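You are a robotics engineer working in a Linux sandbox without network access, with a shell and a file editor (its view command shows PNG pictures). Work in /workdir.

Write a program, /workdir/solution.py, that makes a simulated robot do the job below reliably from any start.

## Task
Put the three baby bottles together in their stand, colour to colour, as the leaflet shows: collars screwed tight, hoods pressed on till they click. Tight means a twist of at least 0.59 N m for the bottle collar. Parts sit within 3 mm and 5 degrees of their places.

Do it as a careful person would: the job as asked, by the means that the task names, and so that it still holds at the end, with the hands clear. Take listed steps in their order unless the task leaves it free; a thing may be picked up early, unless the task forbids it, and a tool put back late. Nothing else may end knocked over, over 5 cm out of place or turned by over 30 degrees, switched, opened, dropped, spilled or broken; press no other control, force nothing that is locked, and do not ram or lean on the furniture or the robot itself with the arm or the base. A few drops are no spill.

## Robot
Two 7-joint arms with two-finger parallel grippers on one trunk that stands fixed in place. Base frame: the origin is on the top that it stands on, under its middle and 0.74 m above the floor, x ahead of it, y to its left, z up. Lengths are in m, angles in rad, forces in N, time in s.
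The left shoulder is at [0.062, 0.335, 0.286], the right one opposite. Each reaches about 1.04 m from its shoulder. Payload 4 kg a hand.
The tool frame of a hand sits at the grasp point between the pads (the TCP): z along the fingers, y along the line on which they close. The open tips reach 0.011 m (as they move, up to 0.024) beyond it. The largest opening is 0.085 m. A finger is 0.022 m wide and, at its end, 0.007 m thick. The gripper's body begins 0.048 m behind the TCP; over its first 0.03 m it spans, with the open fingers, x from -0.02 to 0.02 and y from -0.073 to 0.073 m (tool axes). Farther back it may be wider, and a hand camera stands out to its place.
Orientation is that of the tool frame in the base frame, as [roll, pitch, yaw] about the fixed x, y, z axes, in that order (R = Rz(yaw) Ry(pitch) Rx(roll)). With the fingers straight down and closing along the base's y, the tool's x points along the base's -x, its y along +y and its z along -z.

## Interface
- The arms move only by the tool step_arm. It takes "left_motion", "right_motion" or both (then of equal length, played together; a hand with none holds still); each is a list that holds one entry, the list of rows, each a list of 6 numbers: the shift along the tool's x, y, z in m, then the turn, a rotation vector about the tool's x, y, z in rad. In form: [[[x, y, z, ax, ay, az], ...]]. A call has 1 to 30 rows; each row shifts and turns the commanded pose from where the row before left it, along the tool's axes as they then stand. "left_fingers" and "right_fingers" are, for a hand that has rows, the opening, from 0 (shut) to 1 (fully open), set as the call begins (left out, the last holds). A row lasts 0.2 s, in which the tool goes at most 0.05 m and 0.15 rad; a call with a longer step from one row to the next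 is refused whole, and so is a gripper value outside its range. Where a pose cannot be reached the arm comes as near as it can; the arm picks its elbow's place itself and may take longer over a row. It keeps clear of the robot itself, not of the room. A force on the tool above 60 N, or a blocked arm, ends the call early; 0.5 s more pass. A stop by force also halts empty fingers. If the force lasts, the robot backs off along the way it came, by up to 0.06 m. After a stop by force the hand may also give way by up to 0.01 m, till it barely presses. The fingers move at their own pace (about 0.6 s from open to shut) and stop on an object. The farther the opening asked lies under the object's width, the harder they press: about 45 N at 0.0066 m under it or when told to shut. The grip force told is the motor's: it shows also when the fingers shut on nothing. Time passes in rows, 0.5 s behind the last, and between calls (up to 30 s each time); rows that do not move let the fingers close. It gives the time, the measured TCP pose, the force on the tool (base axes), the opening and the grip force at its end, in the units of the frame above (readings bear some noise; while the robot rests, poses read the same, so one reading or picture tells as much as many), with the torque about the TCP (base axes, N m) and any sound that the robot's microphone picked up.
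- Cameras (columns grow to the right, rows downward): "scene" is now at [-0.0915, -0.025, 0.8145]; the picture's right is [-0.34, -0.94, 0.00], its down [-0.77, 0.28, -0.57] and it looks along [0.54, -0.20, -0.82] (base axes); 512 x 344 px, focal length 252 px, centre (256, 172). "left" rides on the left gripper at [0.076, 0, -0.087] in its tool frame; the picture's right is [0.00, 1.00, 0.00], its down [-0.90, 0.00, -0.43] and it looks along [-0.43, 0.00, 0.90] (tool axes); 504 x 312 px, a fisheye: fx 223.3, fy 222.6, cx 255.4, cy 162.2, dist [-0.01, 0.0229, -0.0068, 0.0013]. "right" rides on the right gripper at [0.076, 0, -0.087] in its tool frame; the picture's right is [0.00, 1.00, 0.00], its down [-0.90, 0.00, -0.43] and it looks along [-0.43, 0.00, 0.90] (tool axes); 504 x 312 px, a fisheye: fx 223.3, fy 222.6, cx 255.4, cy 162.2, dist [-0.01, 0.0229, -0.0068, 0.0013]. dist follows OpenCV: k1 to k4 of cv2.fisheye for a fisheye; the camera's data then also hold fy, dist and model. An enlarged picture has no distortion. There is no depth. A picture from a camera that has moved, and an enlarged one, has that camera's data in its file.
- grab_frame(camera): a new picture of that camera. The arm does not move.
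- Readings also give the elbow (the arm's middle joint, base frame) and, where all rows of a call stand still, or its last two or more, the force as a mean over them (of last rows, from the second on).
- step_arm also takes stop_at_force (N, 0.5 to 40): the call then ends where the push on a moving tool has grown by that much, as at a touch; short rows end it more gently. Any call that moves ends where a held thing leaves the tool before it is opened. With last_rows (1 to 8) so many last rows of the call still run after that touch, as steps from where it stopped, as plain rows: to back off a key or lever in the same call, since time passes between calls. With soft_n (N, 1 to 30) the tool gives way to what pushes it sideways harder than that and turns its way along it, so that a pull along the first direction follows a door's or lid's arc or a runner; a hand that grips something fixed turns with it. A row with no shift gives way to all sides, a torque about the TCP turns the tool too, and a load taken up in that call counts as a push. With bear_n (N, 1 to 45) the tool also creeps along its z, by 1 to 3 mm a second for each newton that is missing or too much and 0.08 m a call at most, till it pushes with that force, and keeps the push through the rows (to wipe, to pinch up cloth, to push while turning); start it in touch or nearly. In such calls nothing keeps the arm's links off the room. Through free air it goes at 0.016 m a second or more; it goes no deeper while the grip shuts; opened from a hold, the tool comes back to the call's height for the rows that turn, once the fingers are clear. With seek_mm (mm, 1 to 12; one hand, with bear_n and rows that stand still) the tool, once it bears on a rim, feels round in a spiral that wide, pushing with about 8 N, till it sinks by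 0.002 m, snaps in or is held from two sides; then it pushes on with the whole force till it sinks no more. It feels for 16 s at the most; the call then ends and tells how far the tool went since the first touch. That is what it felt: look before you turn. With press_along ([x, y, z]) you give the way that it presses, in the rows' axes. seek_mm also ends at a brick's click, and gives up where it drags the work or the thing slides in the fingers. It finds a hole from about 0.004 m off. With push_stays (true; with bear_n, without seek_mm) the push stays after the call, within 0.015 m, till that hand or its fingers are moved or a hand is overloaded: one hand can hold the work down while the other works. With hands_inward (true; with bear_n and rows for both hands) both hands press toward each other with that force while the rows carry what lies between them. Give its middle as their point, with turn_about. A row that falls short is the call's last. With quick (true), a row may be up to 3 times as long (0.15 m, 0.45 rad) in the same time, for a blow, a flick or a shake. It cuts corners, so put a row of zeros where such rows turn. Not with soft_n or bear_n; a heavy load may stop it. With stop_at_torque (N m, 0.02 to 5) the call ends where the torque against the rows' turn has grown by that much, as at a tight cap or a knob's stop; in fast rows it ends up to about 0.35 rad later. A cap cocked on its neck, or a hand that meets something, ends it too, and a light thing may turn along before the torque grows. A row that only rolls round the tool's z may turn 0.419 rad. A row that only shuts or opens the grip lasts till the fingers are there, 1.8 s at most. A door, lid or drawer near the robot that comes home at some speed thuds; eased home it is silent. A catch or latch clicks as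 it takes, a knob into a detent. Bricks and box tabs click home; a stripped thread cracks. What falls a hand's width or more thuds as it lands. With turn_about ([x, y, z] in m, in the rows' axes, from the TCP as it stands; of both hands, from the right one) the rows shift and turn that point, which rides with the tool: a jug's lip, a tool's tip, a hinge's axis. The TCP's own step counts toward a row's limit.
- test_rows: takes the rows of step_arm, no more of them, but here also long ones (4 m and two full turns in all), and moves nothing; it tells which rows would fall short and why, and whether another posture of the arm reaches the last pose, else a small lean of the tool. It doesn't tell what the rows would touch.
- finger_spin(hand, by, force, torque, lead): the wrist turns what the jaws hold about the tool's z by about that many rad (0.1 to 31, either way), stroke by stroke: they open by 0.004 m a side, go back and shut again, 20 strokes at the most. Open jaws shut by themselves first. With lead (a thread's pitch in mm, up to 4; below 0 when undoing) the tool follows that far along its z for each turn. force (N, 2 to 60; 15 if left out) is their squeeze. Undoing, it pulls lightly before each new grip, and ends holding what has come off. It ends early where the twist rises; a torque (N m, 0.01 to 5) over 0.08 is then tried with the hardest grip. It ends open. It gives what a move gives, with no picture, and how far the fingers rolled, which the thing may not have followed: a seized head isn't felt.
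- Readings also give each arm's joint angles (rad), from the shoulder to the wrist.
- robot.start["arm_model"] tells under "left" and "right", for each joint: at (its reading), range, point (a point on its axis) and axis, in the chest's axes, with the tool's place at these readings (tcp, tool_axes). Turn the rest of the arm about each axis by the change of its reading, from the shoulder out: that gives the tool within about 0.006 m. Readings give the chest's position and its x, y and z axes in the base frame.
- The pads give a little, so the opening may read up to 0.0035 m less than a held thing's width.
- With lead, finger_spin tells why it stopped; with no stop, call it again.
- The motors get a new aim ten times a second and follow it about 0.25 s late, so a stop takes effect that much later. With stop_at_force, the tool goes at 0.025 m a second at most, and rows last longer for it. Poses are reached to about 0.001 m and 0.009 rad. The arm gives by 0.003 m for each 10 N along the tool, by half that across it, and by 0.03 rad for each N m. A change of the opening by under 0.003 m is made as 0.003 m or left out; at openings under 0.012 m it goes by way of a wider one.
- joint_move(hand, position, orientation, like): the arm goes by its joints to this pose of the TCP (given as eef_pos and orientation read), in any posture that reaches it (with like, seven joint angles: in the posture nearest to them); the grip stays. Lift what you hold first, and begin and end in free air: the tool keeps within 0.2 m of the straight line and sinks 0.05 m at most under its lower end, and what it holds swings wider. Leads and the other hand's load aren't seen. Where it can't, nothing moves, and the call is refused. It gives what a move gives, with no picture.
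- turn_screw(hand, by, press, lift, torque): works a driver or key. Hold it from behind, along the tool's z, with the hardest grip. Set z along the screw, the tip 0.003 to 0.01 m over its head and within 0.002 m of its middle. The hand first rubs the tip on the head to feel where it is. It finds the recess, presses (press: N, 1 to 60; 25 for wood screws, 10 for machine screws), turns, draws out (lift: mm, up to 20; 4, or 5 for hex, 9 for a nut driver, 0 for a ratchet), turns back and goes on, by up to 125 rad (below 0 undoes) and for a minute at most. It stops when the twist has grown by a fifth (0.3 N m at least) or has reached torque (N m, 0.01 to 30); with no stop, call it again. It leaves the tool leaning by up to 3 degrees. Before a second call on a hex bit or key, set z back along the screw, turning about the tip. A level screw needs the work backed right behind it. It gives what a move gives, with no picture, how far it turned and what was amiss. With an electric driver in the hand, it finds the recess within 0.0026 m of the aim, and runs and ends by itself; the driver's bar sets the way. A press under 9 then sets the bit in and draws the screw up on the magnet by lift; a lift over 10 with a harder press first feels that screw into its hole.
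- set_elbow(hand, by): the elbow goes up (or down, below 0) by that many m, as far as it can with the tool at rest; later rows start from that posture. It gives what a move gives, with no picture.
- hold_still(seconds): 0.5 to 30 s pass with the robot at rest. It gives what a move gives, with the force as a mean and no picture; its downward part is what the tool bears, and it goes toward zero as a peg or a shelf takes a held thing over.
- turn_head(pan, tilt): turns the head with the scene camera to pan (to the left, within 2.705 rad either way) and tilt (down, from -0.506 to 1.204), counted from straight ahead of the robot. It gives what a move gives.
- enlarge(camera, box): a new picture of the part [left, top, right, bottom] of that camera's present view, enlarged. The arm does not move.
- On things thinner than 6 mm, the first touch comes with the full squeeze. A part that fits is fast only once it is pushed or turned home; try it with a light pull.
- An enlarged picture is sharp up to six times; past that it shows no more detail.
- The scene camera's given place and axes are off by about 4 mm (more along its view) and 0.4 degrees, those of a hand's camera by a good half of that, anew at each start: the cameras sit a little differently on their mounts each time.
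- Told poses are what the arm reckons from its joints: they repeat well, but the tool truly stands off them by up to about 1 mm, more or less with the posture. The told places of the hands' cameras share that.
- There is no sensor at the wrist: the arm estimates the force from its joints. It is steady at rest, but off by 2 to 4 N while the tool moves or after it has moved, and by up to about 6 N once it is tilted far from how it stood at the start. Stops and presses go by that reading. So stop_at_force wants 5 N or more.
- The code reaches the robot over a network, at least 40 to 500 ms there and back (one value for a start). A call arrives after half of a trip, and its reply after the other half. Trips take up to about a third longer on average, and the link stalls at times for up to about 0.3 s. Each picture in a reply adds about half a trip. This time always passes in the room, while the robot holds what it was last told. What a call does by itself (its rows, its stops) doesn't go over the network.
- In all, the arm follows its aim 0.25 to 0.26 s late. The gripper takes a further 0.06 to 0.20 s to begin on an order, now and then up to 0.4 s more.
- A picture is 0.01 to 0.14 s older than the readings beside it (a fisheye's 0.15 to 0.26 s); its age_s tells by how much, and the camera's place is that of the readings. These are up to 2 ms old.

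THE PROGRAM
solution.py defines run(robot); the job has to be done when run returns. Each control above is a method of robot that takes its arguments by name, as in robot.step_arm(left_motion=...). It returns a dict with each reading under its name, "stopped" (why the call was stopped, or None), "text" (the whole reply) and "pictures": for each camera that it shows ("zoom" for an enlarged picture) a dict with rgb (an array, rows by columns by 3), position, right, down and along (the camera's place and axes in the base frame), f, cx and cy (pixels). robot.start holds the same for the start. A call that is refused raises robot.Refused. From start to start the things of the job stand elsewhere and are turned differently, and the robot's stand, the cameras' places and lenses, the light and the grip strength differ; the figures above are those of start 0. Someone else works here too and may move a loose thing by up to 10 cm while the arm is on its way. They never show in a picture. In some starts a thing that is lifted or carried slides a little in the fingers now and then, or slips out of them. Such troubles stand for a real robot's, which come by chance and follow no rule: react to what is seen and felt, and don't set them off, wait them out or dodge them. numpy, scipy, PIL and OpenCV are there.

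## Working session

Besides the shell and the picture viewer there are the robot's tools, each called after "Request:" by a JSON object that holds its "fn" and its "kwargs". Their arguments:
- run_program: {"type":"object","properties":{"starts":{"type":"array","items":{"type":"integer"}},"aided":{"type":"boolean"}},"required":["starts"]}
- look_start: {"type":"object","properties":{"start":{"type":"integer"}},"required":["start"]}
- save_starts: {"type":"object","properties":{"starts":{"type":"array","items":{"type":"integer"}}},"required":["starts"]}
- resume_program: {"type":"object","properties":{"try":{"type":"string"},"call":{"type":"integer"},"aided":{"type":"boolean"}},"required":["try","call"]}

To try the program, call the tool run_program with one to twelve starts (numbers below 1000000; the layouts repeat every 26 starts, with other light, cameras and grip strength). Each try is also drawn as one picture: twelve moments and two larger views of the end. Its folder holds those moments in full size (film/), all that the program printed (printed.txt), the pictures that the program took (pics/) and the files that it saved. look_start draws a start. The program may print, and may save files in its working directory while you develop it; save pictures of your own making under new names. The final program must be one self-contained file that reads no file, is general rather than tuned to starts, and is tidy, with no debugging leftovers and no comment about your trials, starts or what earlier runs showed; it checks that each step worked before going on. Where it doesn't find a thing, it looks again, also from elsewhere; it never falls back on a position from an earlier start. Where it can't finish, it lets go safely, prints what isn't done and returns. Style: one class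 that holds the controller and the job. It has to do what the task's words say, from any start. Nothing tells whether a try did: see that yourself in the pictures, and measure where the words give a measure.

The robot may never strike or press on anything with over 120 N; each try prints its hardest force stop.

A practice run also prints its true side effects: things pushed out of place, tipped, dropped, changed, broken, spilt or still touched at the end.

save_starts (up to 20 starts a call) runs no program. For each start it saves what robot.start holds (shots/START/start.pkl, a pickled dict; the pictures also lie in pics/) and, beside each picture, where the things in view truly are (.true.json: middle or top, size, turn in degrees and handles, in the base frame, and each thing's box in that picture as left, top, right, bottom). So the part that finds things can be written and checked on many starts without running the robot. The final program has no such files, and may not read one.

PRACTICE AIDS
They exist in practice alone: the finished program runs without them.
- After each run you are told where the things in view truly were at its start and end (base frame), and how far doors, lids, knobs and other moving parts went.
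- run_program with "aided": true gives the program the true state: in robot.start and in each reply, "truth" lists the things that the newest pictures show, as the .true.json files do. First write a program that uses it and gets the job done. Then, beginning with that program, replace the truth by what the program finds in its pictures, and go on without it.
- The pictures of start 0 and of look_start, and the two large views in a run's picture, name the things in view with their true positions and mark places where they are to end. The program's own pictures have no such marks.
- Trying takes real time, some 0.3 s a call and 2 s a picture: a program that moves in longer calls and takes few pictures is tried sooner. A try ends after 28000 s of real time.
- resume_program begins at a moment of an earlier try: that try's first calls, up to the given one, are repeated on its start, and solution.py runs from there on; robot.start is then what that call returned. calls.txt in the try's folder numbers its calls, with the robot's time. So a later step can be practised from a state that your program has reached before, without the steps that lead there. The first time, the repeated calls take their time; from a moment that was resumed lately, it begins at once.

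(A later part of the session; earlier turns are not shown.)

```bash
cd /workdir; wc -l job.py; sed -n 1,420p job.py
```

```text
1427 job.py
"""Puts three baby bottles together in their stand: bottles, teats, collars, hoods."""
from itertools import combinations_with_replacement, product
from types import SimpleNamespace as Thing

import cv2
import numpy as np
from scipy.spatial import ConvexHull
from scipy.spatial.transform import Rotation

UP = np.array([0., 0., 1.])
HANDS = ('left', 'right')
COLOURS = ('pink', 'blue', 'green')
KINDS = ('bottle', 'teat', 'collar', 'hood')

# Colours as points of the log-chromaticity plane, counted from grey.
GREY = np.array([-.01, -.06])
TINTS = {'pink': (.40, .03), 'blue': (-.39, -.54), 'green': (-.41, .21), 'amber': (.16, .52)}

# Round things as (radius, height) outlines. The dome is what shows of a teat above its collar; the crown is a hood's top.
OUTLINES = {
    'bottle': [(.023, 0), (.025, .003), (.025, .082), (.017, .095), (.017, .109)],
    'teat': [(.0125, 0), (.0125, .006), (.017, .006), (.017, .008), (.0125, .008), (.012, .016), (.009, .023),
             (.005, .027), (.0055, .034), (.003, .041)],
    'collar': [(.0235, 0), (.0235, .011), (.0208, .011), (.0208, .0165)],
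    'hood': [(.023, 0), (.023, .040), (.020, .044)],
    'ring': [(.0336, 0), (.0336, 0)],
    'crown': [(.02, 0), (.02, 0)]}
OUTLINES['dome'] = [(.0122, .011)] + OUTLINES['teat'][5:]
BORES = {'collar': [(.0131, .0165), (.0183, 0)], 'ring': [(.0273, 0), (.05, 0)]}
BAND = (.036, .075)
# The circles that show as sharp edges to a camera on the side of a part's top, and on the side of its foot.
NECK = [(.017, .109), (.0155, .109), (.0255, .076)]
EDGES = {'bottle': (NECK, NECK), 'teat': ([(.017, .008)], [(.017, .006)]),
         'collar': ([(.0235, .011), (.0208, .0165), (.0131, .0165)], [(.0235, 0), (.0183, 0)]),
         'hood': ([(.0227, .0414), (.0239, 0)], [(.0233, 0), (.0214, 0), (.0205, .0425)])}
CLEAR = {'bottle': .5, 'hood': .3}  # parts that let light through are fitted by edges at least this sharp
LYING = {'bottle': np.pi / 2, 'teat': 1.97, 'collar': np.pi / 2, 'hood': np.pi / 2}  # the lean of a part on its side
COLUMNS = {'bottle': [(.025, .088), (.018, .109)], 'teat': [(.017, .008), (.0125, .024), (.006, .041)],
           'collar': [(.0235, .017)], 'hood': [(.023, .044)]}
SEATS = {'ring': .034, 'bottle': .006, 'teat': .109, 'collar': .103, 'hood': .114}
RESTS = {**SEATS, 'collar': .109, 'hood': .119}  # before they are screwed down or pressed home
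STAND = (.25, .08, .034)
PITCH = .081
THREAD = .0035 / (2 * np.pi)
SHEET = (.42, .134, .265)  # the leaflet's width, how far it leans back, and its height
CIRCLE = np.array([[np.cos(a), np.sin(a)] for a in np.linspace(0, 2 * np.pi, 40, endpoint=False)])

# How parts are held: the fingertips' height over the foot, the width there, and the openings around it and on it.
GRIPS = {'bottle': Thing(tips=.050, width=.050, around=.068, shut=.040),
         'teat': Thing(tips=.0115, width=.024, around=.042, shut=.014),
         'collar': Thing(tips=.0017, width=.047, around=.062, shut=.030),
         'hood': Thing(tips=.016, width=.044, around=.062, shut=.040),
         'crown': Thing(tips=0., width=0., around=0., shut=0.)}
UPPER_ARM, FOREARM, HAND = .4208, .3143, .310
READY = [0, 0, 1.35, 0, 1.75, 0]
PARKED = [0, 0, .35, 0, 1.9, 0]
TILTS = np.radians([-30, -20, -10, 0, 8, 16, 24, 32, 40])
WIDE_TILTS = np.radians(np.arange(-45, 61, 5))
ROLLS = np.linspace(-2.8, 2.8, 41)
STILL = [0.] * 6


# ---------------------------------------------------------------- geometry

def unit(v):
    return v / (np.linalg.norm(v, axis=-1, keepdims=True) + 1e-12)


def wrap(angle):
    return (angle + np.pi) % (2 * np.pi) - np.pi


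def level(angle):
    return np.stack([np.cos(angle), np.sin(angle), 0 * angle], -1)


def turned(vector):
    return Rotation.from_rotvec(vector).as_matrix()


def frames(yaw, tilt):
    """Tool axes, as columns, with the camera's side toward yaw and the fingers tilted that way from straight down."""
    yaw, tilt = np.broadcast_arrays(yaw, tilt)
    c, s = np.cos(tilt)[..., None], np.sin(tilt)[..., None]
    return np.stack([level(yaw) * c + UP * s, level(yaw - np.pi / 2), level(yaw) * s - UP * c], -1)


def tip_reach(opening):
    return .011 + .0545 * (np.sqrt(1 - ((opening / 2 - .0048) / .0572) ** 2) - .752)


def grip_point(part, yaw, tilt):
    """Where the TCP is when the pads' ends hold a part."""
    grip, corner = GRIPS[part.kind], .006 * np.cos(tilt) + .011 * abs(np.sin(tilt))
    pinch = part.foot + part.axis * (grip.tips + .006)
    lift = corner - .006 if upright(part) else np.maximum(corner + .002 - pinch[2], 0)
    return pinch + UP * np.asarray(lift)[..., None] - frames(yaw, tilt)[..., 2] * (tip_reach(grip.width) - .006)


def screw_point(foot, yaw, tilt):
    """Where the TCP is when the pads cover the whole rim of a collar on its bottle."""
    return grip_point(solid('collar', None, foot - UP * (.0047 + .011 * abs(np.sin(tilt)))), yaw, tilt)


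def hand_balls(opening):
    """The hand as balls (x, y, z, radius) in the tool frame."""
    a, tip, knuckle = opening / 2, tip_reach(opening), .029 + .31 * opening
    half = [(x, a + .0035, tip - z, .004) for x in (-.007, .007) for z in (.004, .016)]
    half += [(0, a + .006, tip - .024, .01), (0, a + .017, tip - .046, .013), (0, knuckle, -.05, .018),
             (0, knuckle, -.075, .018), (.06, .033, -.155, .024)]
    middle = [(0, 0, -.072, .024), (0, 0, -.115, .044), (0, 0, -.16, .046), (.083, 0, -.097, .027), (.06, 0, -.155, .024),
              (-.045, 0, -.11, .03), (0, 0, -.21, .05), (0, 0, -.26, .05), (0, 0, -HAND, .055)]
    return np.array(half + [(x, -y, z, r) for x, y, z, r in half] + middle)


def finger_blocks(opening):
    """The corners of blocks, in the tool frame, that cover the fingers and the palm."""
    a, tip = opening / 2, tip_reach(opening)
    blocks = [np.array(list(product((-.022, .022), (-.075, .075), (-.046, -.08))))]
    for side in (-1, 1):
        blocks.append(np.array(list(product((-.0122, .0122), (side * (a - .001), side * (a + .016)), (tip + .0012, tip - .04)))))
        blocks.append(np.array([(x, side * y, z) for x in (-.021, .021) for y, z in
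                                ((a + .002, tip - .035), (a + .034, tip - .035), (.075, -.06), (.005, -.06))]))
    return blocks


def to_segment(points, a, b):
    share = np.clip(((points - a) * (b - a)).sum(-1) / ((b - a) ** 2).sum(-1), 0, 1)
    return np.linalg.norm(points - a - share[..., None] * (b - a), axis=-1)


def outside(*gaps):
    """The distance to a solid, from the distances to its faces."""
    gaps = np.array(np.broadcast_arrays(*gaps))
    return np.linalg.norm(np.maximum(gaps, 0), axis=0) + np.minimum(gaps.max(0), 0)


def solid(kind, colour, foot, axis=UP):
    return Thing(kind=kind, colour='amber' if kind in ('teat', 'dome') else colour, foot=np.array(foot, float), axis=axis)


def height(kind):
    return OUTLINES[kind][-1][1]


def upright(thing):
    return thing.axis[2] > .9


def heading_of(thing):
    return np.arctan2(thing.axis[1], thing.axis[0])


def middle_of(thing):
    return thing.foot + thing.axis * height(thing.kind) / 2


def apart(one, other):
    """How far two things' middles are from each other, seen from above."""
    return np.linalg.norm((middle_of(one) - middle_of(other))[:2])


def columns(thing):
    """Upright cylinders (x, y, radius, top) that cover a part."""
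    if upright(thing):
        return [(*thing.foot[:2], r, thing.foot[2] + z) for r, z in COLUMNS[thing.kind]]
    return [(*(thing.foot + thing.axis * share * height(thing.kind))[:2], COLUMNS[thing.kind][0][0], rims(thing)[..., 2].max())
            for share in (.15, .5, .85)]


def resting(kind, colour, spot, lean=0., heading=0.):
    """A part with its middle over a spot that it rests on, its top leaning toward a heading."""
    axis = UP * np.cos(lean) + level(heading) * np.sin(lean)
    rise = max(r * np.sin(lean) - z * axis[2] for r, z in OUTLINES[kind])
    return solid(kind, colour, spot - axis * [1, 1, 0] * height(kind) / 2 + rise * UP, axis)


def circles(outline, foot, axis):
    a = unit(np.cross(axis, [1., 0, 0] if abs(axis[0]) < .9 else [0, 1., 0]))
    r, h = np.array(outline, float).T
    return foot + h[:, None, None] * axis + r[:, None, None] * (CIRCLE @ np.array([a, np.cross(axis, a)]))


def rims(thing):
    return circles(OUTLINES[thing.kind], thing.foot, thing.axis)


def grid(*spans):
    return np.stack(np.meshgrid(*spans), -1).reshape(-1, len(spans))


def sheet_points(poses, across, upward):
    """Points of leaflets whose lower edges have their middles at (x, y, yaw); 0 to 1 spans the sheet."""
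    x, y, yaw = (poses[..., i, None] for i in range(3))
    u, v = (across - .5) * SHEET[0], upward * SHEET[1]
    return np.stack([x + u * np.cos(yaw) - v * np.sin(yaw), y + u * np.sin(yaw) + v * np.cos(yaw),
                     upward * SHEET[2] + 0 * x], -1)


# ---------------------------------------------------------------- pictures

def bend(view, angle):
    return angle * (1 + sum(k * angle ** (2 * i + 2) for i, k in enumerate(view['dist'])))


def project(view, points):
    v = (points - view['position']) @ np.array([view['right'], view['down'], view['along']]).T
    if view.get('model') == 'fisheye':
        r = np.hypot(v[..., 0], v[..., 1]) + 1e-9
        scale = bend(view, np.minimum(np.arctan2(r, v[..., 2]), 1.6)) / r
    else:
        scale = 1 / np.maximum(v[..., 2], .01)
    return v[..., :2] * scale[..., None] * [view['f'], view.get('fy', view['f'])] + [view['cx'], view['cy']]


def on_level(view, pixel, z):
    """The point at height z that a pixel shows."""
    xy = (np.asarray(pixel) - [view['cx'], view['cy']]) / [view['f'], view.get('fy', view['f'])]
    if view.get('model') == 'fisheye':
        angles = np.linspace(0, 1.5, 200)
        xy = unit(xy) * np.tan(np.interp(np.linalg.norm(xy), bend(view, angles), angles))
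    ray = xy[0] * view['right'] + xy[1] * view['down'] + view['along']
    return view['position'] + ray * (z - view['position'][2]) / min(ray[2], -1e-3)


def sample(view, image, points):
    """An image's values at these points, and which of them are in the picture."""
    u, v = np.moveaxis(np.round(project(view, points)).astype(int), -1, 0)
    inside = (u >= 0) & (v >= 0) & (u < image.shape[1]) & (v < image.shape[0])
    return image[np.clip(v, 0, image.shape[0] - 1), np.clip(u, 0, image.shape[1] - 1)] * inside, inside


def tint(view, colour):
    """How strongly, from 0 to 1, each pixel shows this colour."""
    if 'chroma' not in view:
        rgb = cv2.GaussianBlur(view['rgb'].astype(np.float32), (0, 0), .6)
        r, g, b = np.moveaxis(np.log(rgb + 8), -1, 0)
        view['chroma'] = np.stack([(r - g) / 2 ** .5, (r + g - 2 * b) / 6 ** .5], -1) - GREY
        view['light'] = rgb.max(-1)
    if colour not in view:
        a, b = TINTS[colour]
        along, across = np.moveaxis(view['chroma'] @ np.array([[a, -b], [b, a]]) / (a * a + b * b), -1, 0)
        along = along - 1.5 * np.maximum(abs(across) - .25 * along, 0)
        cast = np.clip(np.percentile(np.append(along[along < .45], 0), 80), 0, .25)
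        share = np.clip((along - cast - .13) / .45, 0, 1).astype(np.float32)
        beside = cv2.dilate(view['light'] * share, np.ones((5, 5)))
        view[colour] = share * np.clip(3 * view['light'] / (beside + 1) - 1, 0, 1)
    return view[colour]


def paint(canvas, pixels, value):
    hull = cv2.convexHull(np.round(np.clip(pixels.reshape(-1, 2), -1e4, 1e4) * 64).astype(np.int32))
    cv2.fillConvexPoly(canvas, hull, value, cv2.LINE_AA, 6)


def silhouette(canvas, to_canvas, eye, things, colour):
    """Draws where these things, the farthest first, show the colour."""
    for thing in sorted(things, key=lambda t: t.kind == 'dome'):
        def fill(outline, value):
            edges = to_canvas(circles(outline, thing.foot, thing.axis))
            for i in range(max(len(edges) - 1, 1)):
                paint(canvas, edges[i:i + 2], value)
        outline, value = OUTLINES[thing.kind], 255 * (thing.colour == colour)
        if thing.kind == 'bottle':
            low, high = [(.025, z) for z in BAND]
            viewer = (eye - thing.foot) @ thing.axis
            fill([(.025, STAND[2] - SEATS['bottle']), low], 0)
            fill([low, high], value)
            if not BAND[0] < viewer < BAND[1]:
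                fill([high] + outline[2:] if viewer > BAND[1] else outline[:2] + [low], 0)
        else:
            fill(outline, value)
            if thing.kind in BORES:
                area, gap = cv2.intersectConvexConvex(*np.float32(to_canvas(circles(BORES[thing.kind], thing.foot, thing.axis))))
                if area > 0:
                    paint(canvas, gap, 0)
    return canvas.astype(np.float32) / 255


def match(view, colour, model, start, hidden=(), size=128, blurs=(5., 2.5, 1.2)):
    """Fits the things that model(x) lists to a picture; x holds lengths. Hidden blocks count for nothing.

    The score is the overlap between the drawn and the seen colour, from 0 to 1."""
    x = np.array(start, float)
    corners = np.concatenate([project(view, rims(t)).reshape(-1, 2) for t in model(x) if t.colour == colour])
    span = np.ptp(corners, axis=0).max()
    scale = size / (1.5 * span + 4)
    shift = size / 2 - scale * (corners.min(0) + corners.max(0)) / 2
    warp = np.c_[np.eye(2) * scale, shift + scale / 2]
    source = tint(view, colour)
    seen = cv2.warpAffine(cv2.GaussianBlur(source, (0, 0), .4 / scale) if scale < .7 else source, warp, (size, size))
    free = cv2.warpAffine(np.full(source.shape, 255, np.uint8), warp, (size, size))

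    def to_canvas(points):
        return project(view, points) * scale + shift

    def draw(x):
        return silhouette(np.zeros((size, size), np.uint8), to_canvas, view['position'], model(x), colour)

    def smooth(image, blur):
        return cv2.GaussianBlur(image * free, (0, 0), blur)

    for block in hidden:
        paint(free, to_canvas(block), 0)
    free = (free > 250).astype(np.float32)
    step = .05 / size
    for blur in blurs:
        soft = np.hypot(blur, .7 * scale)
        reach = cv2.getStructuringElement(cv2.MORPH_ELLIPSE, (int(size * .08 + 1.5 * soft) * 2 + 1,) * 2)
        near = cv2.dilate(draw(x), reach) > .5
        target = smooth(seen, blur)[near]
        for _ in range(5):
            slopes = [smooth(draw(x + d) - draw(x - d), soft)[near] / 2 for d in step * np.eye(len(x))]
            system = np.column_stack(slopes + [smooth(draw(x), soft)[near]])
            normal = system.T @ system + 1e-3 * np.eye(len(x) + 1)
            *move, gain = np.linalg.solve(normal, system.T @ target)
            move = np.clip(step * np.array(move) / max(gain, .15), -.008, .008)
            x += move
            if abs(move).max() < .1 * step:
                break
    whole = draw(x)
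    _, blobs = cv2.connectedComponents((seen * free > .3).astype(np.uint8))
    near |= np.isin(blobs, blobs[(whole > .5) & (blobs > 0)])
    drawn = smooth(whole, soft)[near] * np.clip(gain, .35 if model(x)[-1].kind == 'ring' else .85, 1)
    target = smooth(seen, blur)[near]
    return Thing(x=x, things=model(x), score=np.minimum(drawn, target).sum() / (np.maximum(drawn, target).sum() + 1e-6),
                 shown=(whole * free).sum() / (whole.sum() + 1e-6), pixels=span)


def trace(view, thing, ways, hidden):
    """Shifts a part a little, along two ways, onto the picture's edges; also gives how sharp these are, from 0 to 1."""
    blur = .00025 * view['f'] / np.linalg.norm(thing.foot - view['position'])
    planes = cv2.split(cv2.GaussianBlur(np.log(view['rgb'].astype(np.float32) + 20), (0, 0), blur))
    free = np.ones(planes[0].shape, np.uint8)
    for block in hidden:
        paint(free, project(view, block), 0)
    edges = EDGES[thing.kind][int((view['position'] - middle_of(thing)) @ thing.axis < 0)]
    sides = np.array([circles([(r + d, z) for r, z in edges], thing.foot, thing.axis).reshape(-1, 3) for d in (-.0004, .0004)])
    shift = np.zeros(3)
    for step in (.0004, .0001):
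        shifts = shift + step * grid(range(-12, 13), range(-12, 13)) @ ways
        points = sides[:, None] + shifts[:, None]
        contrast = np.linalg.norm([np.subtract(*sample(view, plane, points)[0]) for plane in planes], axis=0)
        shown = sample(view, free, points)[0].all(0)
        sharpness = (np.tanh(contrast / .2) * shown).sum(1) / (shown.sum(1) + 5)
        shift = shifts[sharpness.argmax()]
    return solid(thing.kind, thing.colour, thing.foot + shift, thing.axis), sharpness.max()


def tipped_fits(view, kind, colour, spot, hidden, size):
    """Fits of a part that is upside down at a spot, and of one that lies there, headed one way and the other."""
    def lying(x):
        return [resting(kind, colour, [*x[:2], spot[2]], LYING[kind], x[2] / .02)]

    rough = max((match(view, colour, lying, [*spot[:2], .02 * a], hidden, 40, (2., 1.2)) for a in np.arange(8) * np.pi / 4),
                key=lambda f: f.score)
    fits = [match(view, colour, lying, rough.x + [0, 0, .02 * a], hidden, size, (2.5, 1.2)) for a in (0, np.pi)]
    if kind in ('collar', 'hood'):
        fits.append(match(view, colour, lambda x: [resting(kind, colour, [*x, spot[2]], np.pi)], spot[:2], hidden, size))
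    return fits


def sightings(view, wanted, fallen=(), hidden=()):
    """The stand's rings and the wanted parts that a picture shows, each with a score. Fallen ones may lie any way up."""
    middles = {'bottle': .052, 'teat': .012, 'collar': .012, 'hood': .024, 'ring': SEATS['ring']}
    found = []
    for colour in TINTS:
        kinds = [kind for kind in KINDS if (kind, colour) in wanted] + ['ring'] * (colour in COLOURS)
        _, _, boxes, centres = cv2.connectedComponentsWithStats((tint(view, colour) > .3).astype(np.uint8))
        for box, centre in zip(boxes[1:], centres[1:]):
            spot = on_level(view, centre, .03)
            width = max(box[2:4]) / np.ptp(project(view, circles([(.005, 0)], spot, UP))[0], axis=0).max() * .01
            if not kinds or box[4] < 12 or not .02 < width < .13 or np.hypot(*spot[:2]) > 1.3:
                continue
            fits = []
            for kind in kinds:
                start = on_level(view, centre, middles[kind])[:2]
                if kind == 'bottle':
                    start += .012 * unit(start - view['position'][:2])
                z = SEATS['ring'] * (kind == 'ring')
                fits.append(match(view, colour, lambda x: [solid(kind, colour, [*x, z])], start, hidden, 48, (1.2,)))
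                if (kind, colour) in fallen and fits[-1].shown > .4:
                    for fit in tipped_fits(view, kind, colour, on_level(view, centre, .018) * [1, 1, 0], hidden, 48):
                        fit.score -= .05
                        fits.append(fit)
            fit = max(fits, key=lambda f: f.score * (f.shown > .6))
            if fit.score > .5 and fit.shown > .6:
                thing = fit.things[0]
                thing.score = fit.score - .3 * (1 - fit.shown) - 1.5 / fit.pixels
                found.append(thing)
    return found


def find_leaflet(view, near):
    """The pose and score of the printed sheet of the leaflet's size that stands out best around a place."""
    grey = cv2.GaussianBlur(np.log(view['rgb'].min(-1).astype(np.float32) + 15), (0, 0), .7)
    paper = cv2.morphologyEx(grey, cv2.MORPH_CLOSE, np.ones((3, 3)))
    strokes = cv2.dilate(cv2.morphologyEx(grey, cv2.MORPH_BLACKHAT, np.ones((7, 7))), np.ones((5, 5)))
    ink = cv2.blur(np.clip((strokes - .08) / .15, 0, 1), (5, 5))
    line = np.linspace(.05, .95, 10)
    face = [g.ravel() for g in np.meshgrid(line, line[::2] + .05)]

    def border(poses, gap):
        a, b = gap / SHEET[0], gap / np.hypot(*SHEET[1:])
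        return sheet_points(poses, np.r_[line, line, 0 * line - a, 0 * line + 1 + a],
                            np.r_[0 * line - b, 0 * line + 1 + b, line, line])

    def score(poses, gap):
        (inner, a), (outer, b) = sample(view, paper, border(poses, -gap)), sample(view, paper, border(poses, gap))
        edge = (np.clip(inner - outer, -.1, .3) / .3 * a * b).mean(1)
        printed = sample(view, ink, sheet_points(poses, *face))[0].mean(1)
        return edge + printed - .5 * sample(view, ink, border(poses, .04))[0].mean(1)

    poses = grid(np.arange(-.66, .67, .03), np.arange(-.66, .67, .03), np.arange(-np.pi, np.pi, .15))
    poses = poses[poses[:, 1] * np.cos(poses[:, 2]) > poses[:, 0] * np.sin(poses[:, 2])] + [*near[:2], 0]
    for gap, keep, step in ((.02, 30, .012), (.012, 8, .005), (.006, 3, .002)):
        poses = poses[np.argsort(-score(poses, gap))[:keep]]
        poses = (poses[:, None] + grid(*[np.arange(-2, 3)] * 3) * [step, step, 4 * step]).reshape(-1, 3)
    scores = score(poses, .005)
    return poses[scores.argmax()], scores.max()
```

```bash
cd /workdir; sed -n 420,830p job.py
```

```text
    return poses[scores.argmax()], scores.max()


# ---------------------------------------------------------------- the robot at work

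class BottleAssembler:
    def __init__(self, robot):
        self.robot = robot
        self.now = dict(robot.start)
        self.chest = np.array(self.now['chest position'])
        self.models = self.now['arm_model']
        self.shoulders = {h: self.chest + self.models[h]['point'][1] for h in HANDS}
        self.homes = {h: self.bearing(h, self.pose(h)[0]) for h in HANDS}
        self.lenses = {h: self.mounted(h, self.now['pictures'][h]) for h in HANDS}
        self.first_pan = self.now['head pan, tilt'][0]
        self.mount_errors = {}
        self.hand = None          # the arm that is out; the other is parked
        self.held = None          # the part in that hand, in the tool frame
        self.unparked = list(HANDS)
        self.seen = []            # sightings of loose parts and rings
        self.phantoms = []        # sightings that a close look did not bear out
        self.fallen = set()       # (kind, colour) of the parts that may not stand upright
        self.places = []          # spots on the table where parts have stood
        self.holes = {}           # colour: the middle of its ring
        self.centres = {}         # colour: the foot of the topmost thing at its hole, as last seen
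        self.fitted = {c: [] for c in COLOURS}
        self.unsure = set()       # the colours whose topmost part is still to be checked
        self.turned = dict.fromkeys(COLOURS, 0.)  # how far each collar has been screwed
        self.fast = set()         # (kind, colour) of the collars that are tight and the hoods that have clicked
        self.setbacks = 0         # since the last step that worked
        self.dice = np.random.default_rng(0)
        self.sounds = ''
        self.leaflet = None
        self.open_air = [self.pose(h)[0][:2] + .1 * CIRCLE for h in HANDS]
        self.open_air += [self.shoulders[h][:2] + .1 * CIRCLE for h in HANDS]

    # ------------------------------------------------------------ readings

    def call(self, name, **arguments):
        reply = getattr(self.robot, name)(**arguments)
        self.now.update(reply)
        self.sounds += str(reply.get('heard') or '')
        return reply

    def pose(self, hand=None):
        hand = hand or self.hand
        return np.array(self.now[hand + '_eef_pos']), Rotation.from_euler('xyz', self.now[hand + '_orientation']).as_matrix()

    def stance(self):
        """The working hand's TCP, yaw and tilt."""
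        point, axes = self.pose()
        return point, np.arctan2(axes[0, 1], -axes[1, 1]), np.arctan2(axes[2, 0], -axes[2, 2])

    def opening(self):
        return self.now[self.hand + '_gripper_width']

    def gripping(self):
        return self.now[self.hand + '_finger_force'] > 4 and self.opening() > .005

    def force(self):
        return np.array(self.now[self.hand + '_wrist_force'])

    def bearing(self, hand, point):
        offset = point - self.shoulders[hand]
        return np.arctan2(offset[..., 1], offset[..., 0])

    def mounted(self, hand, view):
        """A hand camera's data in the tool frame."""
        point, axes = self.pose(hand)
        return {**view, 'position': (view['position'] - point) @ axes,
                **{k: view[k] @ axes for k in ('right', 'down', 'along')}}

    # ------------------------------------------------------------ what stands where

    def stack(self, colour):
        """The parts fitted in one hole, from the bottom up."""
        feet = {**RESTS, 'collar': max(RESTS['collar'] - THREAD * self.turned[colour], SEATS['collar'])}
        return [solid(kind, colour, [*self.holes[colour][:2], (SEATS if (kind, colour) in self.fast else feet)[kind]])
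                for kind in self.fitted[colour]]

    def pile(self, colour):
        """What can be seen at a hole, the topmost thing last."""
        things = [solid('ring', colour, self.holes[colour])] + self.stack(colour)
        if things[-1].kind == 'collar':
            things[-2] = solid('dome', colour, things[-2].foot)
        return things

    def seat(self, kind, colour):
        return solid(kind, colour, [*self.holes[colour][:2], SEATS[kind]])

    def stand(self):
        """The stand's middle and its long axis."""
        rings = np.array(list(self.holes.values()))
        return rings.mean(0), unit(rings[-1] - rings[0])

    def wanted(self):
        """(kind, colour) of each part that is neither fitted nor held."""
        wanted = [(kind, 'amber' if kind == 'teat' else c) for c in COLOURS for kind in KINDS if kind not in self.fitted[c]]
        if self.held:
            wanted.remove((self.held.kind, self.held.colour))
        return wanted

    def loose(self):
        """The best sighting of each wanted part."""
        middle = self.stand()[0] if self.holes else None

        def trust(thing):
            remote = 0 if middle is None else max(0, np.linalg.norm(thing.foot - middle) - .65)
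            return thing.score - remote - .1 * sum(apart(thing, t) < .025 and thing.kind == t.kind for t in self.phantoms)

        wanted, parts = self.wanted(), []
        for thing in sorted((t for t in self.seen if (t.kind, t.colour) in wanted), key=trust, reverse=True):
            if (thing.kind, thing.colour) in wanted and trust(thing) > .48 and all(apart(thing, p) > .03 for p in parts):
                wanted.remove((thing.kind, thing.colour))
                parts.append(thing)
        return parts

    def all_found(self):
        return bool(self.holes) and len(self.loose()) == len(self.wanted())

    def forget(self, part):
        self.seen = [t for t in self.seen if apart(t, part) > .03]

    def remember(self, part):
        self.forget(part)
        part.score = 2.
        self.seen.append(part)

    def find_stand(self):
        """Sets the holes from the best three rings that lie in a row."""
        best = 0
        for rings in product(*([t for t in self.seen if t.kind == 'ring' and t.colour == c] for c in COLOURS)):
            feet = np.array([t.foot for t in rings])
            feet -= feet.mean(0)
            line = np.linalg.svd(feet)[2][0]
            places = np.argsort(np.argsort(feet @ line)) - 1
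            score = sum(t.score for t in rings)
            if abs(feet - PITCH * places[:, None] * line).max() < .008 and score > best:
                best = score
                self.holes = {rings[i].colour: rings[i].foot for i in np.argsort(places)}

    def follow_stand(self, view):
        """Moves the holes if a picture shows their colours clearly better somewhere near than where they were."""
        marks = {'ring': (.0305, 0), 'bottle': (.015, .055), 'collar': (.018, .011), 'hood': (.012, .022)}
        middle, line = self.stand()
        moves = grid(np.arange(-.12, .121, .006), np.arange(-.12, .121, .006), np.arange(-.6, .61, .06))
        lines, scores, holes = level(np.arctan2(line[1], line[0]) + moves[:, 2]), 0, {}
        for colour, hole in self.holes.items():
            holes[colour] = middle + moves * [1, 1, 0] + lines * ((hole - middle) @ line)
            points = [circles([marks[t.kind]], t.foot - hole, UP)[0, ::4] for t in self.pile(colour) if t.colour == colour]
            scores += sample(view, tint(view, colour), holes[colour][:, None] + np.concatenate(points))[0].mean(1)
        if scores.max() > 1.3 * scores[(abs(moves) < [.013, .013, .07]).all(1)].max() + .1:
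            self.holes, self.centres = {c: holes[c][scores.argmax()] for c in holes}, {}

    def free_spots(self, part):
        """Spots on the table that have room for a part and the hand."""
        spots = np.array([(a + b) / 2 for a, b in combinations_with_replacement(self.places, 2)])
        room = np.min([self.distance(hand, spots + .01 * UP, part if part.foot[2] < .06 else None) for hand in HANDS], axis=0)
        chosen = []
        for i in np.argsort(.1 * np.linalg.norm(spots - self.stand()[0], axis=1) - np.minimum(room, .11)):
            if room[i] > .04 and all(np.linalg.norm(spots[i] - spot) > .06 for spot in chosen):
                chosen.append(spots[i])
        return chosen[:10]

    # ------------------------------------------------------------ reach and clearance

    def leeway(self, hand, point, yaw, tilt, opening, skip=None, carrying=False):
        """For tool poses: how far they lie within the arm's reach, and how far hand and arm keep from all else."""
        axes, shoulder = frames(yaw, tilt), self.shoulders[hand]
        wrist = point - HAND * axes[..., 2]
        span = np.linalg.norm(wrist - shoulder, axis=-1)
        line = unit(wrist - shoulder)
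        foot = np.clip((UPPER_ARM ** 2 - FOREARM ** 2 + span ** 2) / (2 * span), 0, UPPER_ARM)[..., None]
        elbow = shoulder + foot * line + np.sqrt(UPPER_ARM ** 2 - foot ** 2) * unit(UP - line * line[..., 2:])
        forearm = unit(wrist - elbow)
        outward = level(self.bearing(hand, wrist))
        straight = (forearm * axes[..., 2]).sum(-1)
        side = forearm - straight[..., None] * axes[..., 2]
        roll = wrap(yaw - self.bearing(hand, point))
        last = roll + wrap(np.arctan2(*[((side + .25 * outward) * axes[..., i]).sum(-1) for i in (1, 0)]) - roll)
        reach = np.min([UPPER_ARM + FOREARM - .008 - span, span - .255, .2 * (1.98 - np.arccos(np.clip(straight, -1, 1))),
                        .2 * (2.85 - abs(last)), .2 * ((side * outward).sum(-1) + .05),
                        np.linalg.norm((wrist - shoulder)[..., :2], axis=-1) - .12,
                        .2 * (2.7 - abs(self.bearing(hand, point)))], axis=0)

        balls = hand_balls(opening)
        if carrying and self.held:
            radius = COLUMNS[self.held.kind][0][0]
            heights = (.6 * radius, max(height(self.held.kind) - radius, .6 * radius))
            balls = np.vstack([[(*(self.held.foot + z * self.held.axis), radius) for z in heights], balls])
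        centres = point[..., None, :] + balls[:, :3] @ np.swapaxes(axes, -1, -2)
        own = np.minimum(to_segment(centres, shoulder * [1, 1, 0], shoulder) - .062,
                         to_segment(centres, shoulder, elbow[..., None, :]) - .058) - balls[:, 3]
        links = [wrist + (elbow - wrist) * s for s in (.25, .5, .75, 1)] + [elbow + (shoulder - elbow) * s for s in (.25, .5)]
        centres = np.concatenate([centres, np.stack(links, -2)], -2)
        radii = np.r_[balls[:, 3], [.052] * len(links)]
        gaps = self.distance(hand, centres, skip) - radii
        above = centres[..., 2] - radii + np.where(radii < .015, .05, -.004)
        return reach, np.minimum(np.minimum(gaps, above).min(-1), own.min(-1))

    def distance(self, hand, points, skip=None):
        """The distance from points to the nearest thing, less a margin for how well its place is known."""
        other = self.shoulders[HANDS[hand == 'left']]
        gaps = [to_segment(points, a, b) - r for a, b, r in (
            (other * [1, 1, 0], other + .75 * UP, .07),
            (np.array([.01, 0, .02]), np.array([-.07, 0, .06]), .055),
            (np.array([0, 0, .08]), np.array([-.16, 0, .85]), .038))]
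        things = self.loose() + [t for c in self.holes for t in self.stack(c)]
        covers = [column for t in things if skip is None or apart(t, skip) > .025 for column in columns(t)]
        if covers:
            x, y, r, top = np.array(covers).T
            gaps.append(outside(np.hypot(points[..., :1] - x, points[..., 1:2] - y) - r, points[..., 2:] - top).min(-1) - .002)
        if self.holes:
            middle, line = self.stand()
            gaps.append(outside(abs((points - middle) @ line) - STAND[0] / 2,
                                abs((points - middle) @ np.cross(line, UP)) - STAND[1] / 2, points[..., 2] - STAND[2]) - .003)
        air = self.open_air + [spot[:2] + .13 * CIRCLE for spot in self.places + [t.foot for t in things]]
        air += [hole[:2] + .15 * CIRCLE for hole in self.holes.values()]
        if self.leaflet is not None:
            x, y, yaw = self.leaflet
            u, v, z = (points - [x, y, 0]) @ level(yaw), (points - [x, y, 0]) @ level(yaw + np.pi / 2), points[..., 2]
            face = (z * SHEET[1] - v * SHEET[2]) / np.hypot(*SHEET[1:])
            gaps.append(outside(abs(u) - SHEET[0] / 2, np.max([face, v - .195, z - SHEET[2]], axis=0)) - .015)
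            air.append(sheet_points(self.leaflet, np.array([0, 1.]), np.array([1.4, 1.4]))[:, :2])
        # Walls can only be outside the hull of places that are known to be free.
        walls = ConvexHull(np.concatenate(air)).equations
        gaps.append(.04 - (points[..., :2] @ walls[:, :2].T + walls[:, 2]).max(-1))
        return np.min(gaps, axis=0)

    def effort(self, hand, part, opening, rise, tilts=TILTS):
        """The yaws that suit a part, and for each tilt and yaw how awkward it is to hold and lift it.

        After setbacks the costs are shuffled a little, so that other ways get tried."""
        bearing = self.bearing(hand, middle_of(part))
        rolls = ROLLS if abs(part.axis[2]) > .9 else wrap(heading_of(part) - bearing + np.array([0, np.pi]))
        tilt, roll = np.meshgrid(tilts, rolls, indexing='ij')
        point = grip_point(part, bearing + roll, tilt)
        reach, gap = np.min([self.leeway(hand, point + z * UP, bearing + roll, tilt, opening, part) for z in (0, rise)], axis=0)
        cost = (3 * abs(tilt) - tilt * (tilt < 0) + .1 * roll ** 2 + 15 * (np.minimum(reach, gap) < 0)
                + 3 * np.maximum(1 - gap / .025, 0) ** 2 + 1.5 * np.maximum(1 - reach / .025, 0) ** 2
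                + .5 * np.clip(self.setbacks - 1, 0, 3) * self.dice.random(tilt.shape))
        return bearing + rolls, np.where((reach > -.006) & (gap > -.002), cost, np.inf)

    def switch_cost(self, hand):
        return .6 * (hand != self.hand) + .6 * (hand not in self.mount_errors)

    def plan(self, part, seat):
        """The easiest arm, tilt and yaws that take a part from where it stands to a seat."""
        grip = GRIPS[part.kind]
        plans = []
        for hand in HANDS:
            takes, take = self.effort(hand, part, grip.around, .13 if part.kind == 'bottle' else .08)
            gives, give = self.effort(hand, seat, grip.width + .012, .13 if part.kind == 'bottle' else .07)
            plans += [Thing(cost=a.min() + b.min() + self.switch_cost(hand), hand=hand, tilt=tilt,
                            take=takes[a.argmin()], give=gives[b.argmin()]) for tilt, a, b in zip(TILTS, take, give)]
        return min(plans, key=lambda p: p.cost)

    def plan_aside(self, part, seat):
        """The easiest way to stand a part on a free spot from which it can go to its seat; an upturned one is laid down."""
        opening, upturned = GRIPS[part.kind].around + .006, part.axis[2] < -.9
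        turns = WIDE_TILTS - WIDE_TILTS[:, None]
        spots = [(spot, self.plan(resting(part.kind, part.colour, spot), seat).cost) for spot in self.free_spots(part)]
        plans = [Thing(cost=np.inf)]
        for hand in HANDS:
            takes, take = self.effort(hand, part, opening, .07, WIDE_TILTS)
            leans = np.arctan2(level(takes) @ part.axis, part.axis[2])
            misses = 3 * abs(abs(turns[..., None]) - 1.6) + 0 * leans if upturned else abs(turns[..., None] - leans)
            take = np.where(misses < (.27 if part.kind == 'bottle' else .42), take[:, None] + 8 * misses, np.inf)
            for spot, onward in spots if take.min() < np.inf else ():
                gives, give = self.effort(hand, resting(part.kind, part.colour, spot), opening, .08, WIDE_TILTS)
                give = give + (give[:, None] if upturned else np.zeros((len(give), 1, 1)))
                costs = take + give.min(-1)[..., None]
                a, b, yaw = np.unravel_index(costs.argmin(), costs.shape)
                plans.append(Thing(cost=costs.min() + onward + self.switch_cost(hand), hand=hand, take=takes[yaw],
                                   tilt=WIDE_TILTS[a], place=(spot, gives[give[a, b].argmin()], WIDE_TILTS[b])))
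        return min(plans, key=lambda p: p.cost)

    def plan_strokes(self, colour):
        """The easiest arm and tilt to screw a collar with, and the yaws between which it can turn."""
        plans = []
        for hand in HANDS:
            yaws, efforts = self.effort(hand, self.seat('collar', colour), .058, .05)
            for tilt, costs in zip(TILTS, efforts):
                for low, high in product(range(len(yaws)), repeat=2):
                    if 4 <= high - low <= 28:
                        cost = costs[low:high + 1].max() + 3 / (yaws[high] - yaws[low]) + self.switch_cost(hand)
                        plans.append((cost, hand, tilt, yaws[high], yaws[low]))
        cost, hand, tilt, first, last = min(plans)
        return Thing(cost=cost, hand=hand, tilt=tilt, first=first, last=last)

    # ------------------------------------------------------------ moving

    def play(self, rows, opening=None, **options):
        """Plays rows with the working hand; tells why they ended early, if they did."""
        if opening is not None:
            options[self.hand + '_fingers'] = min(float(opening) / .085, 1.)
        for i in range(0, len(rows), 30):
            reply = self.call('step_arm', **{self.hand + '_motion': [np.array(rows[i:i + 30], float).tolist()]}, **options)
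            if reply['stopped']:
                return reply['stopped']
        return None

    def rows_through(self, poses, step=.045):
        (point, axes), rows = self.pose(), []
        for goal, goal_axes in poses:
            shift, turn = goal - point, Rotation.from_matrix(axes.T @ goal_axes).as_rotvec()
            count = int(max(np.linalg.norm(shift) / step, np.linalg.norm(turn) / .145)) + 1
            for _ in range(count):
                rows.append([*(shift @ axes / count), *(turn / count)])
                axes = axes @ turned(turn / count)
            point = goal
        return rows

    def glide(self, point, axes=None, opening=None, via=(), within=.003, step=.045, **options):
        """Moves through free air, then corrects until the TCP is that near the point."""
        axes = self.pose()[1] if axes is None else axes
        for _ in range(4):
            stopped = self.play(self.rows_through([*via, (point, axes)], step) + [STILL] * 2, opening, **options)
            if stopped:
                raise RuntimeError(f'a move was stopped: {stopped}')
            here, turn = self.pose()
            miss = np.linalg.norm(here - point) + .05 * Rotation.from_matrix(turn.T @ axes).magnitude()
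            if miss < within or miss > .04:
                break
            via, opening = (), None
        if miss > max(2 * within, .004):
            raise RuntimeError(f'the arm fell {miss * 1000:.0f} mm short')

    def route(self, point, yaw, tilt, opening):
        """The poses on the way to a pose, along the shortest of a family of arcs around the shoulder that keeps clear."""
        hand, shoulder = self.hand, self.shoulders[self.hand]
        start, goal = (np.array([np.linalg.norm((p - shoulder)[:2]), self.bearing(hand, p), p[2],
                                 wrap(a - self.bearing(hand, p)), b]) for p, a, b in (self.stance(), (point, yaw, tilt)))
        share = np.linspace(0, 1, 31)
        paths = []
        for lift, swing, rising in product((0, .04, .08, .14, .22), (0, .06, -.06, .14, -.14), (0, .2)):
            across = np.clip((share - rising) / (1 - 2 * rising), 0, 1)
            path = start + (goal - start) * across[:, None]
            path[:, 0] += swing * np.sin(np.pi * across)
            top = max(start[2], goal[2]) + lift
            path[:, 2] = (np.interp(share, [0, rising, 1 - rising, 1], [start[2], top, top, goal[2]]) if rising
                          else path[:, 2] + lift * np.sin(np.pi * share) ** .5)
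            paths.append(path)

        def unfold(path):
            r, bearing, z, roll, lean = np.moveaxis(path, -1, 0)
            return shoulder * [1, 1, 0] + level(bearing) * r[..., None] + UP * z[..., None], bearing + roll, lean

        points, yaws, tilts = unfold(np.array(paths))
        reach, gap = self.leeway(hand, points, yaws, tilts, max(opening or 0, self.opening()), carrying=True)
        beats = np.maximum(np.linalg.norm(np.diff(points, axis=1), axis=-1) / .04,
                           np.hypot(np.diff(yaws), np.diff(tilts)) / .13)
        harm = sum(np.maximum(np.minimum(m[:, [0, -1]].min(1) - .002, floor) - m.min(1), 0) for m, floor in ((gap, .008), (reach, 0)))
        cost = beats.sum(1) + 8 * (beats * np.maximum(1 - gap[:, 1:] / .035, 0) ** 2).sum(1) + 1e4 * harm
        best = cost.argmin()
        if harm[best] > .012:
            return None
        clock = np.r_[0, np.cumsum(beats[best] + 1e-6)]
        ticks = np.linspace(0, clock[-1], int(clock[-1]) + 2)[1:-1]
        points, yaws, tilts = unfold(np.stack([np.interp(ticks, clock, column) for column in paths[best].T], -1))
        return list(zip(points, frames(yaws, tilts)))

    def travel(self, point, yaw, tilt, opening=None, within=.004):
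        """Goes to a pose without touching anything, if need be by way of the ready pose."""
        way = self.route(point, yaw, tilt, opening)
        if way is None and self.go_ready():
            way = self.route(point, yaw, tilt, opening)
        if way is None:
            raise RuntimeError('there is no clear way for the arm')
        self.glide(point, frames(yaw, tilt), opening, way, within)

    def go_ready(self):
        point, yaw = self.posture(self.hand, READY)[0], self.homes[self.hand]
        way = self.route(point, yaw, 0., None)
        if way is not None:
            self.glide(point, frames(yaw, 0.), via=way, within=np.inf)
        return way is not None

    def posture(self, hand, angles):
        """The TCP, the tool axes and all joint angles of a posture that faces the way the arm first did."""
        model = self.models[hand]
        angles = [self.homes[hand] * model['axis'][0][2], *angles]
        point, axes = np.array(model['tcp']), np.array(model['tool_axes']).T
        for i in reversed(range(7)):
            turn = turned(unit(np.array(model['axis'][i])) * (angles[i] - model['at'][i]))
            point, axes = model['point'][i] + turn @ (point - model['point'][i]), turn @ axes
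        return point + self.chest, axes, angles

    def fold(self, hand, angles):
        point, axes, angles = self.posture(hand, angles)
        self.call('joint_move', hand=hand, position=point.tolist(), like=[float(a) for a in angles],
                  orientation=Rotation.from_matrix(axes).as_euler('xyz').tolist())

    def park(self):
        if self.hand:
            if not self.go_ready():
                self.rise(max(.38 - self.pose()[0][2], .01))
                self.fold(self.hand, READY)
            self.fold(self.hand, PARKED)
            self.hand = None

    def bring_out(self, hand):
        if hand != self.hand:
            self.park()
            self.fold(hand, READY)
            self.hand = hand

    def rise(self, by):
        self.glide(self.pose()[0] + by * UP, within=np.inf)

    def lower(self, by):
```

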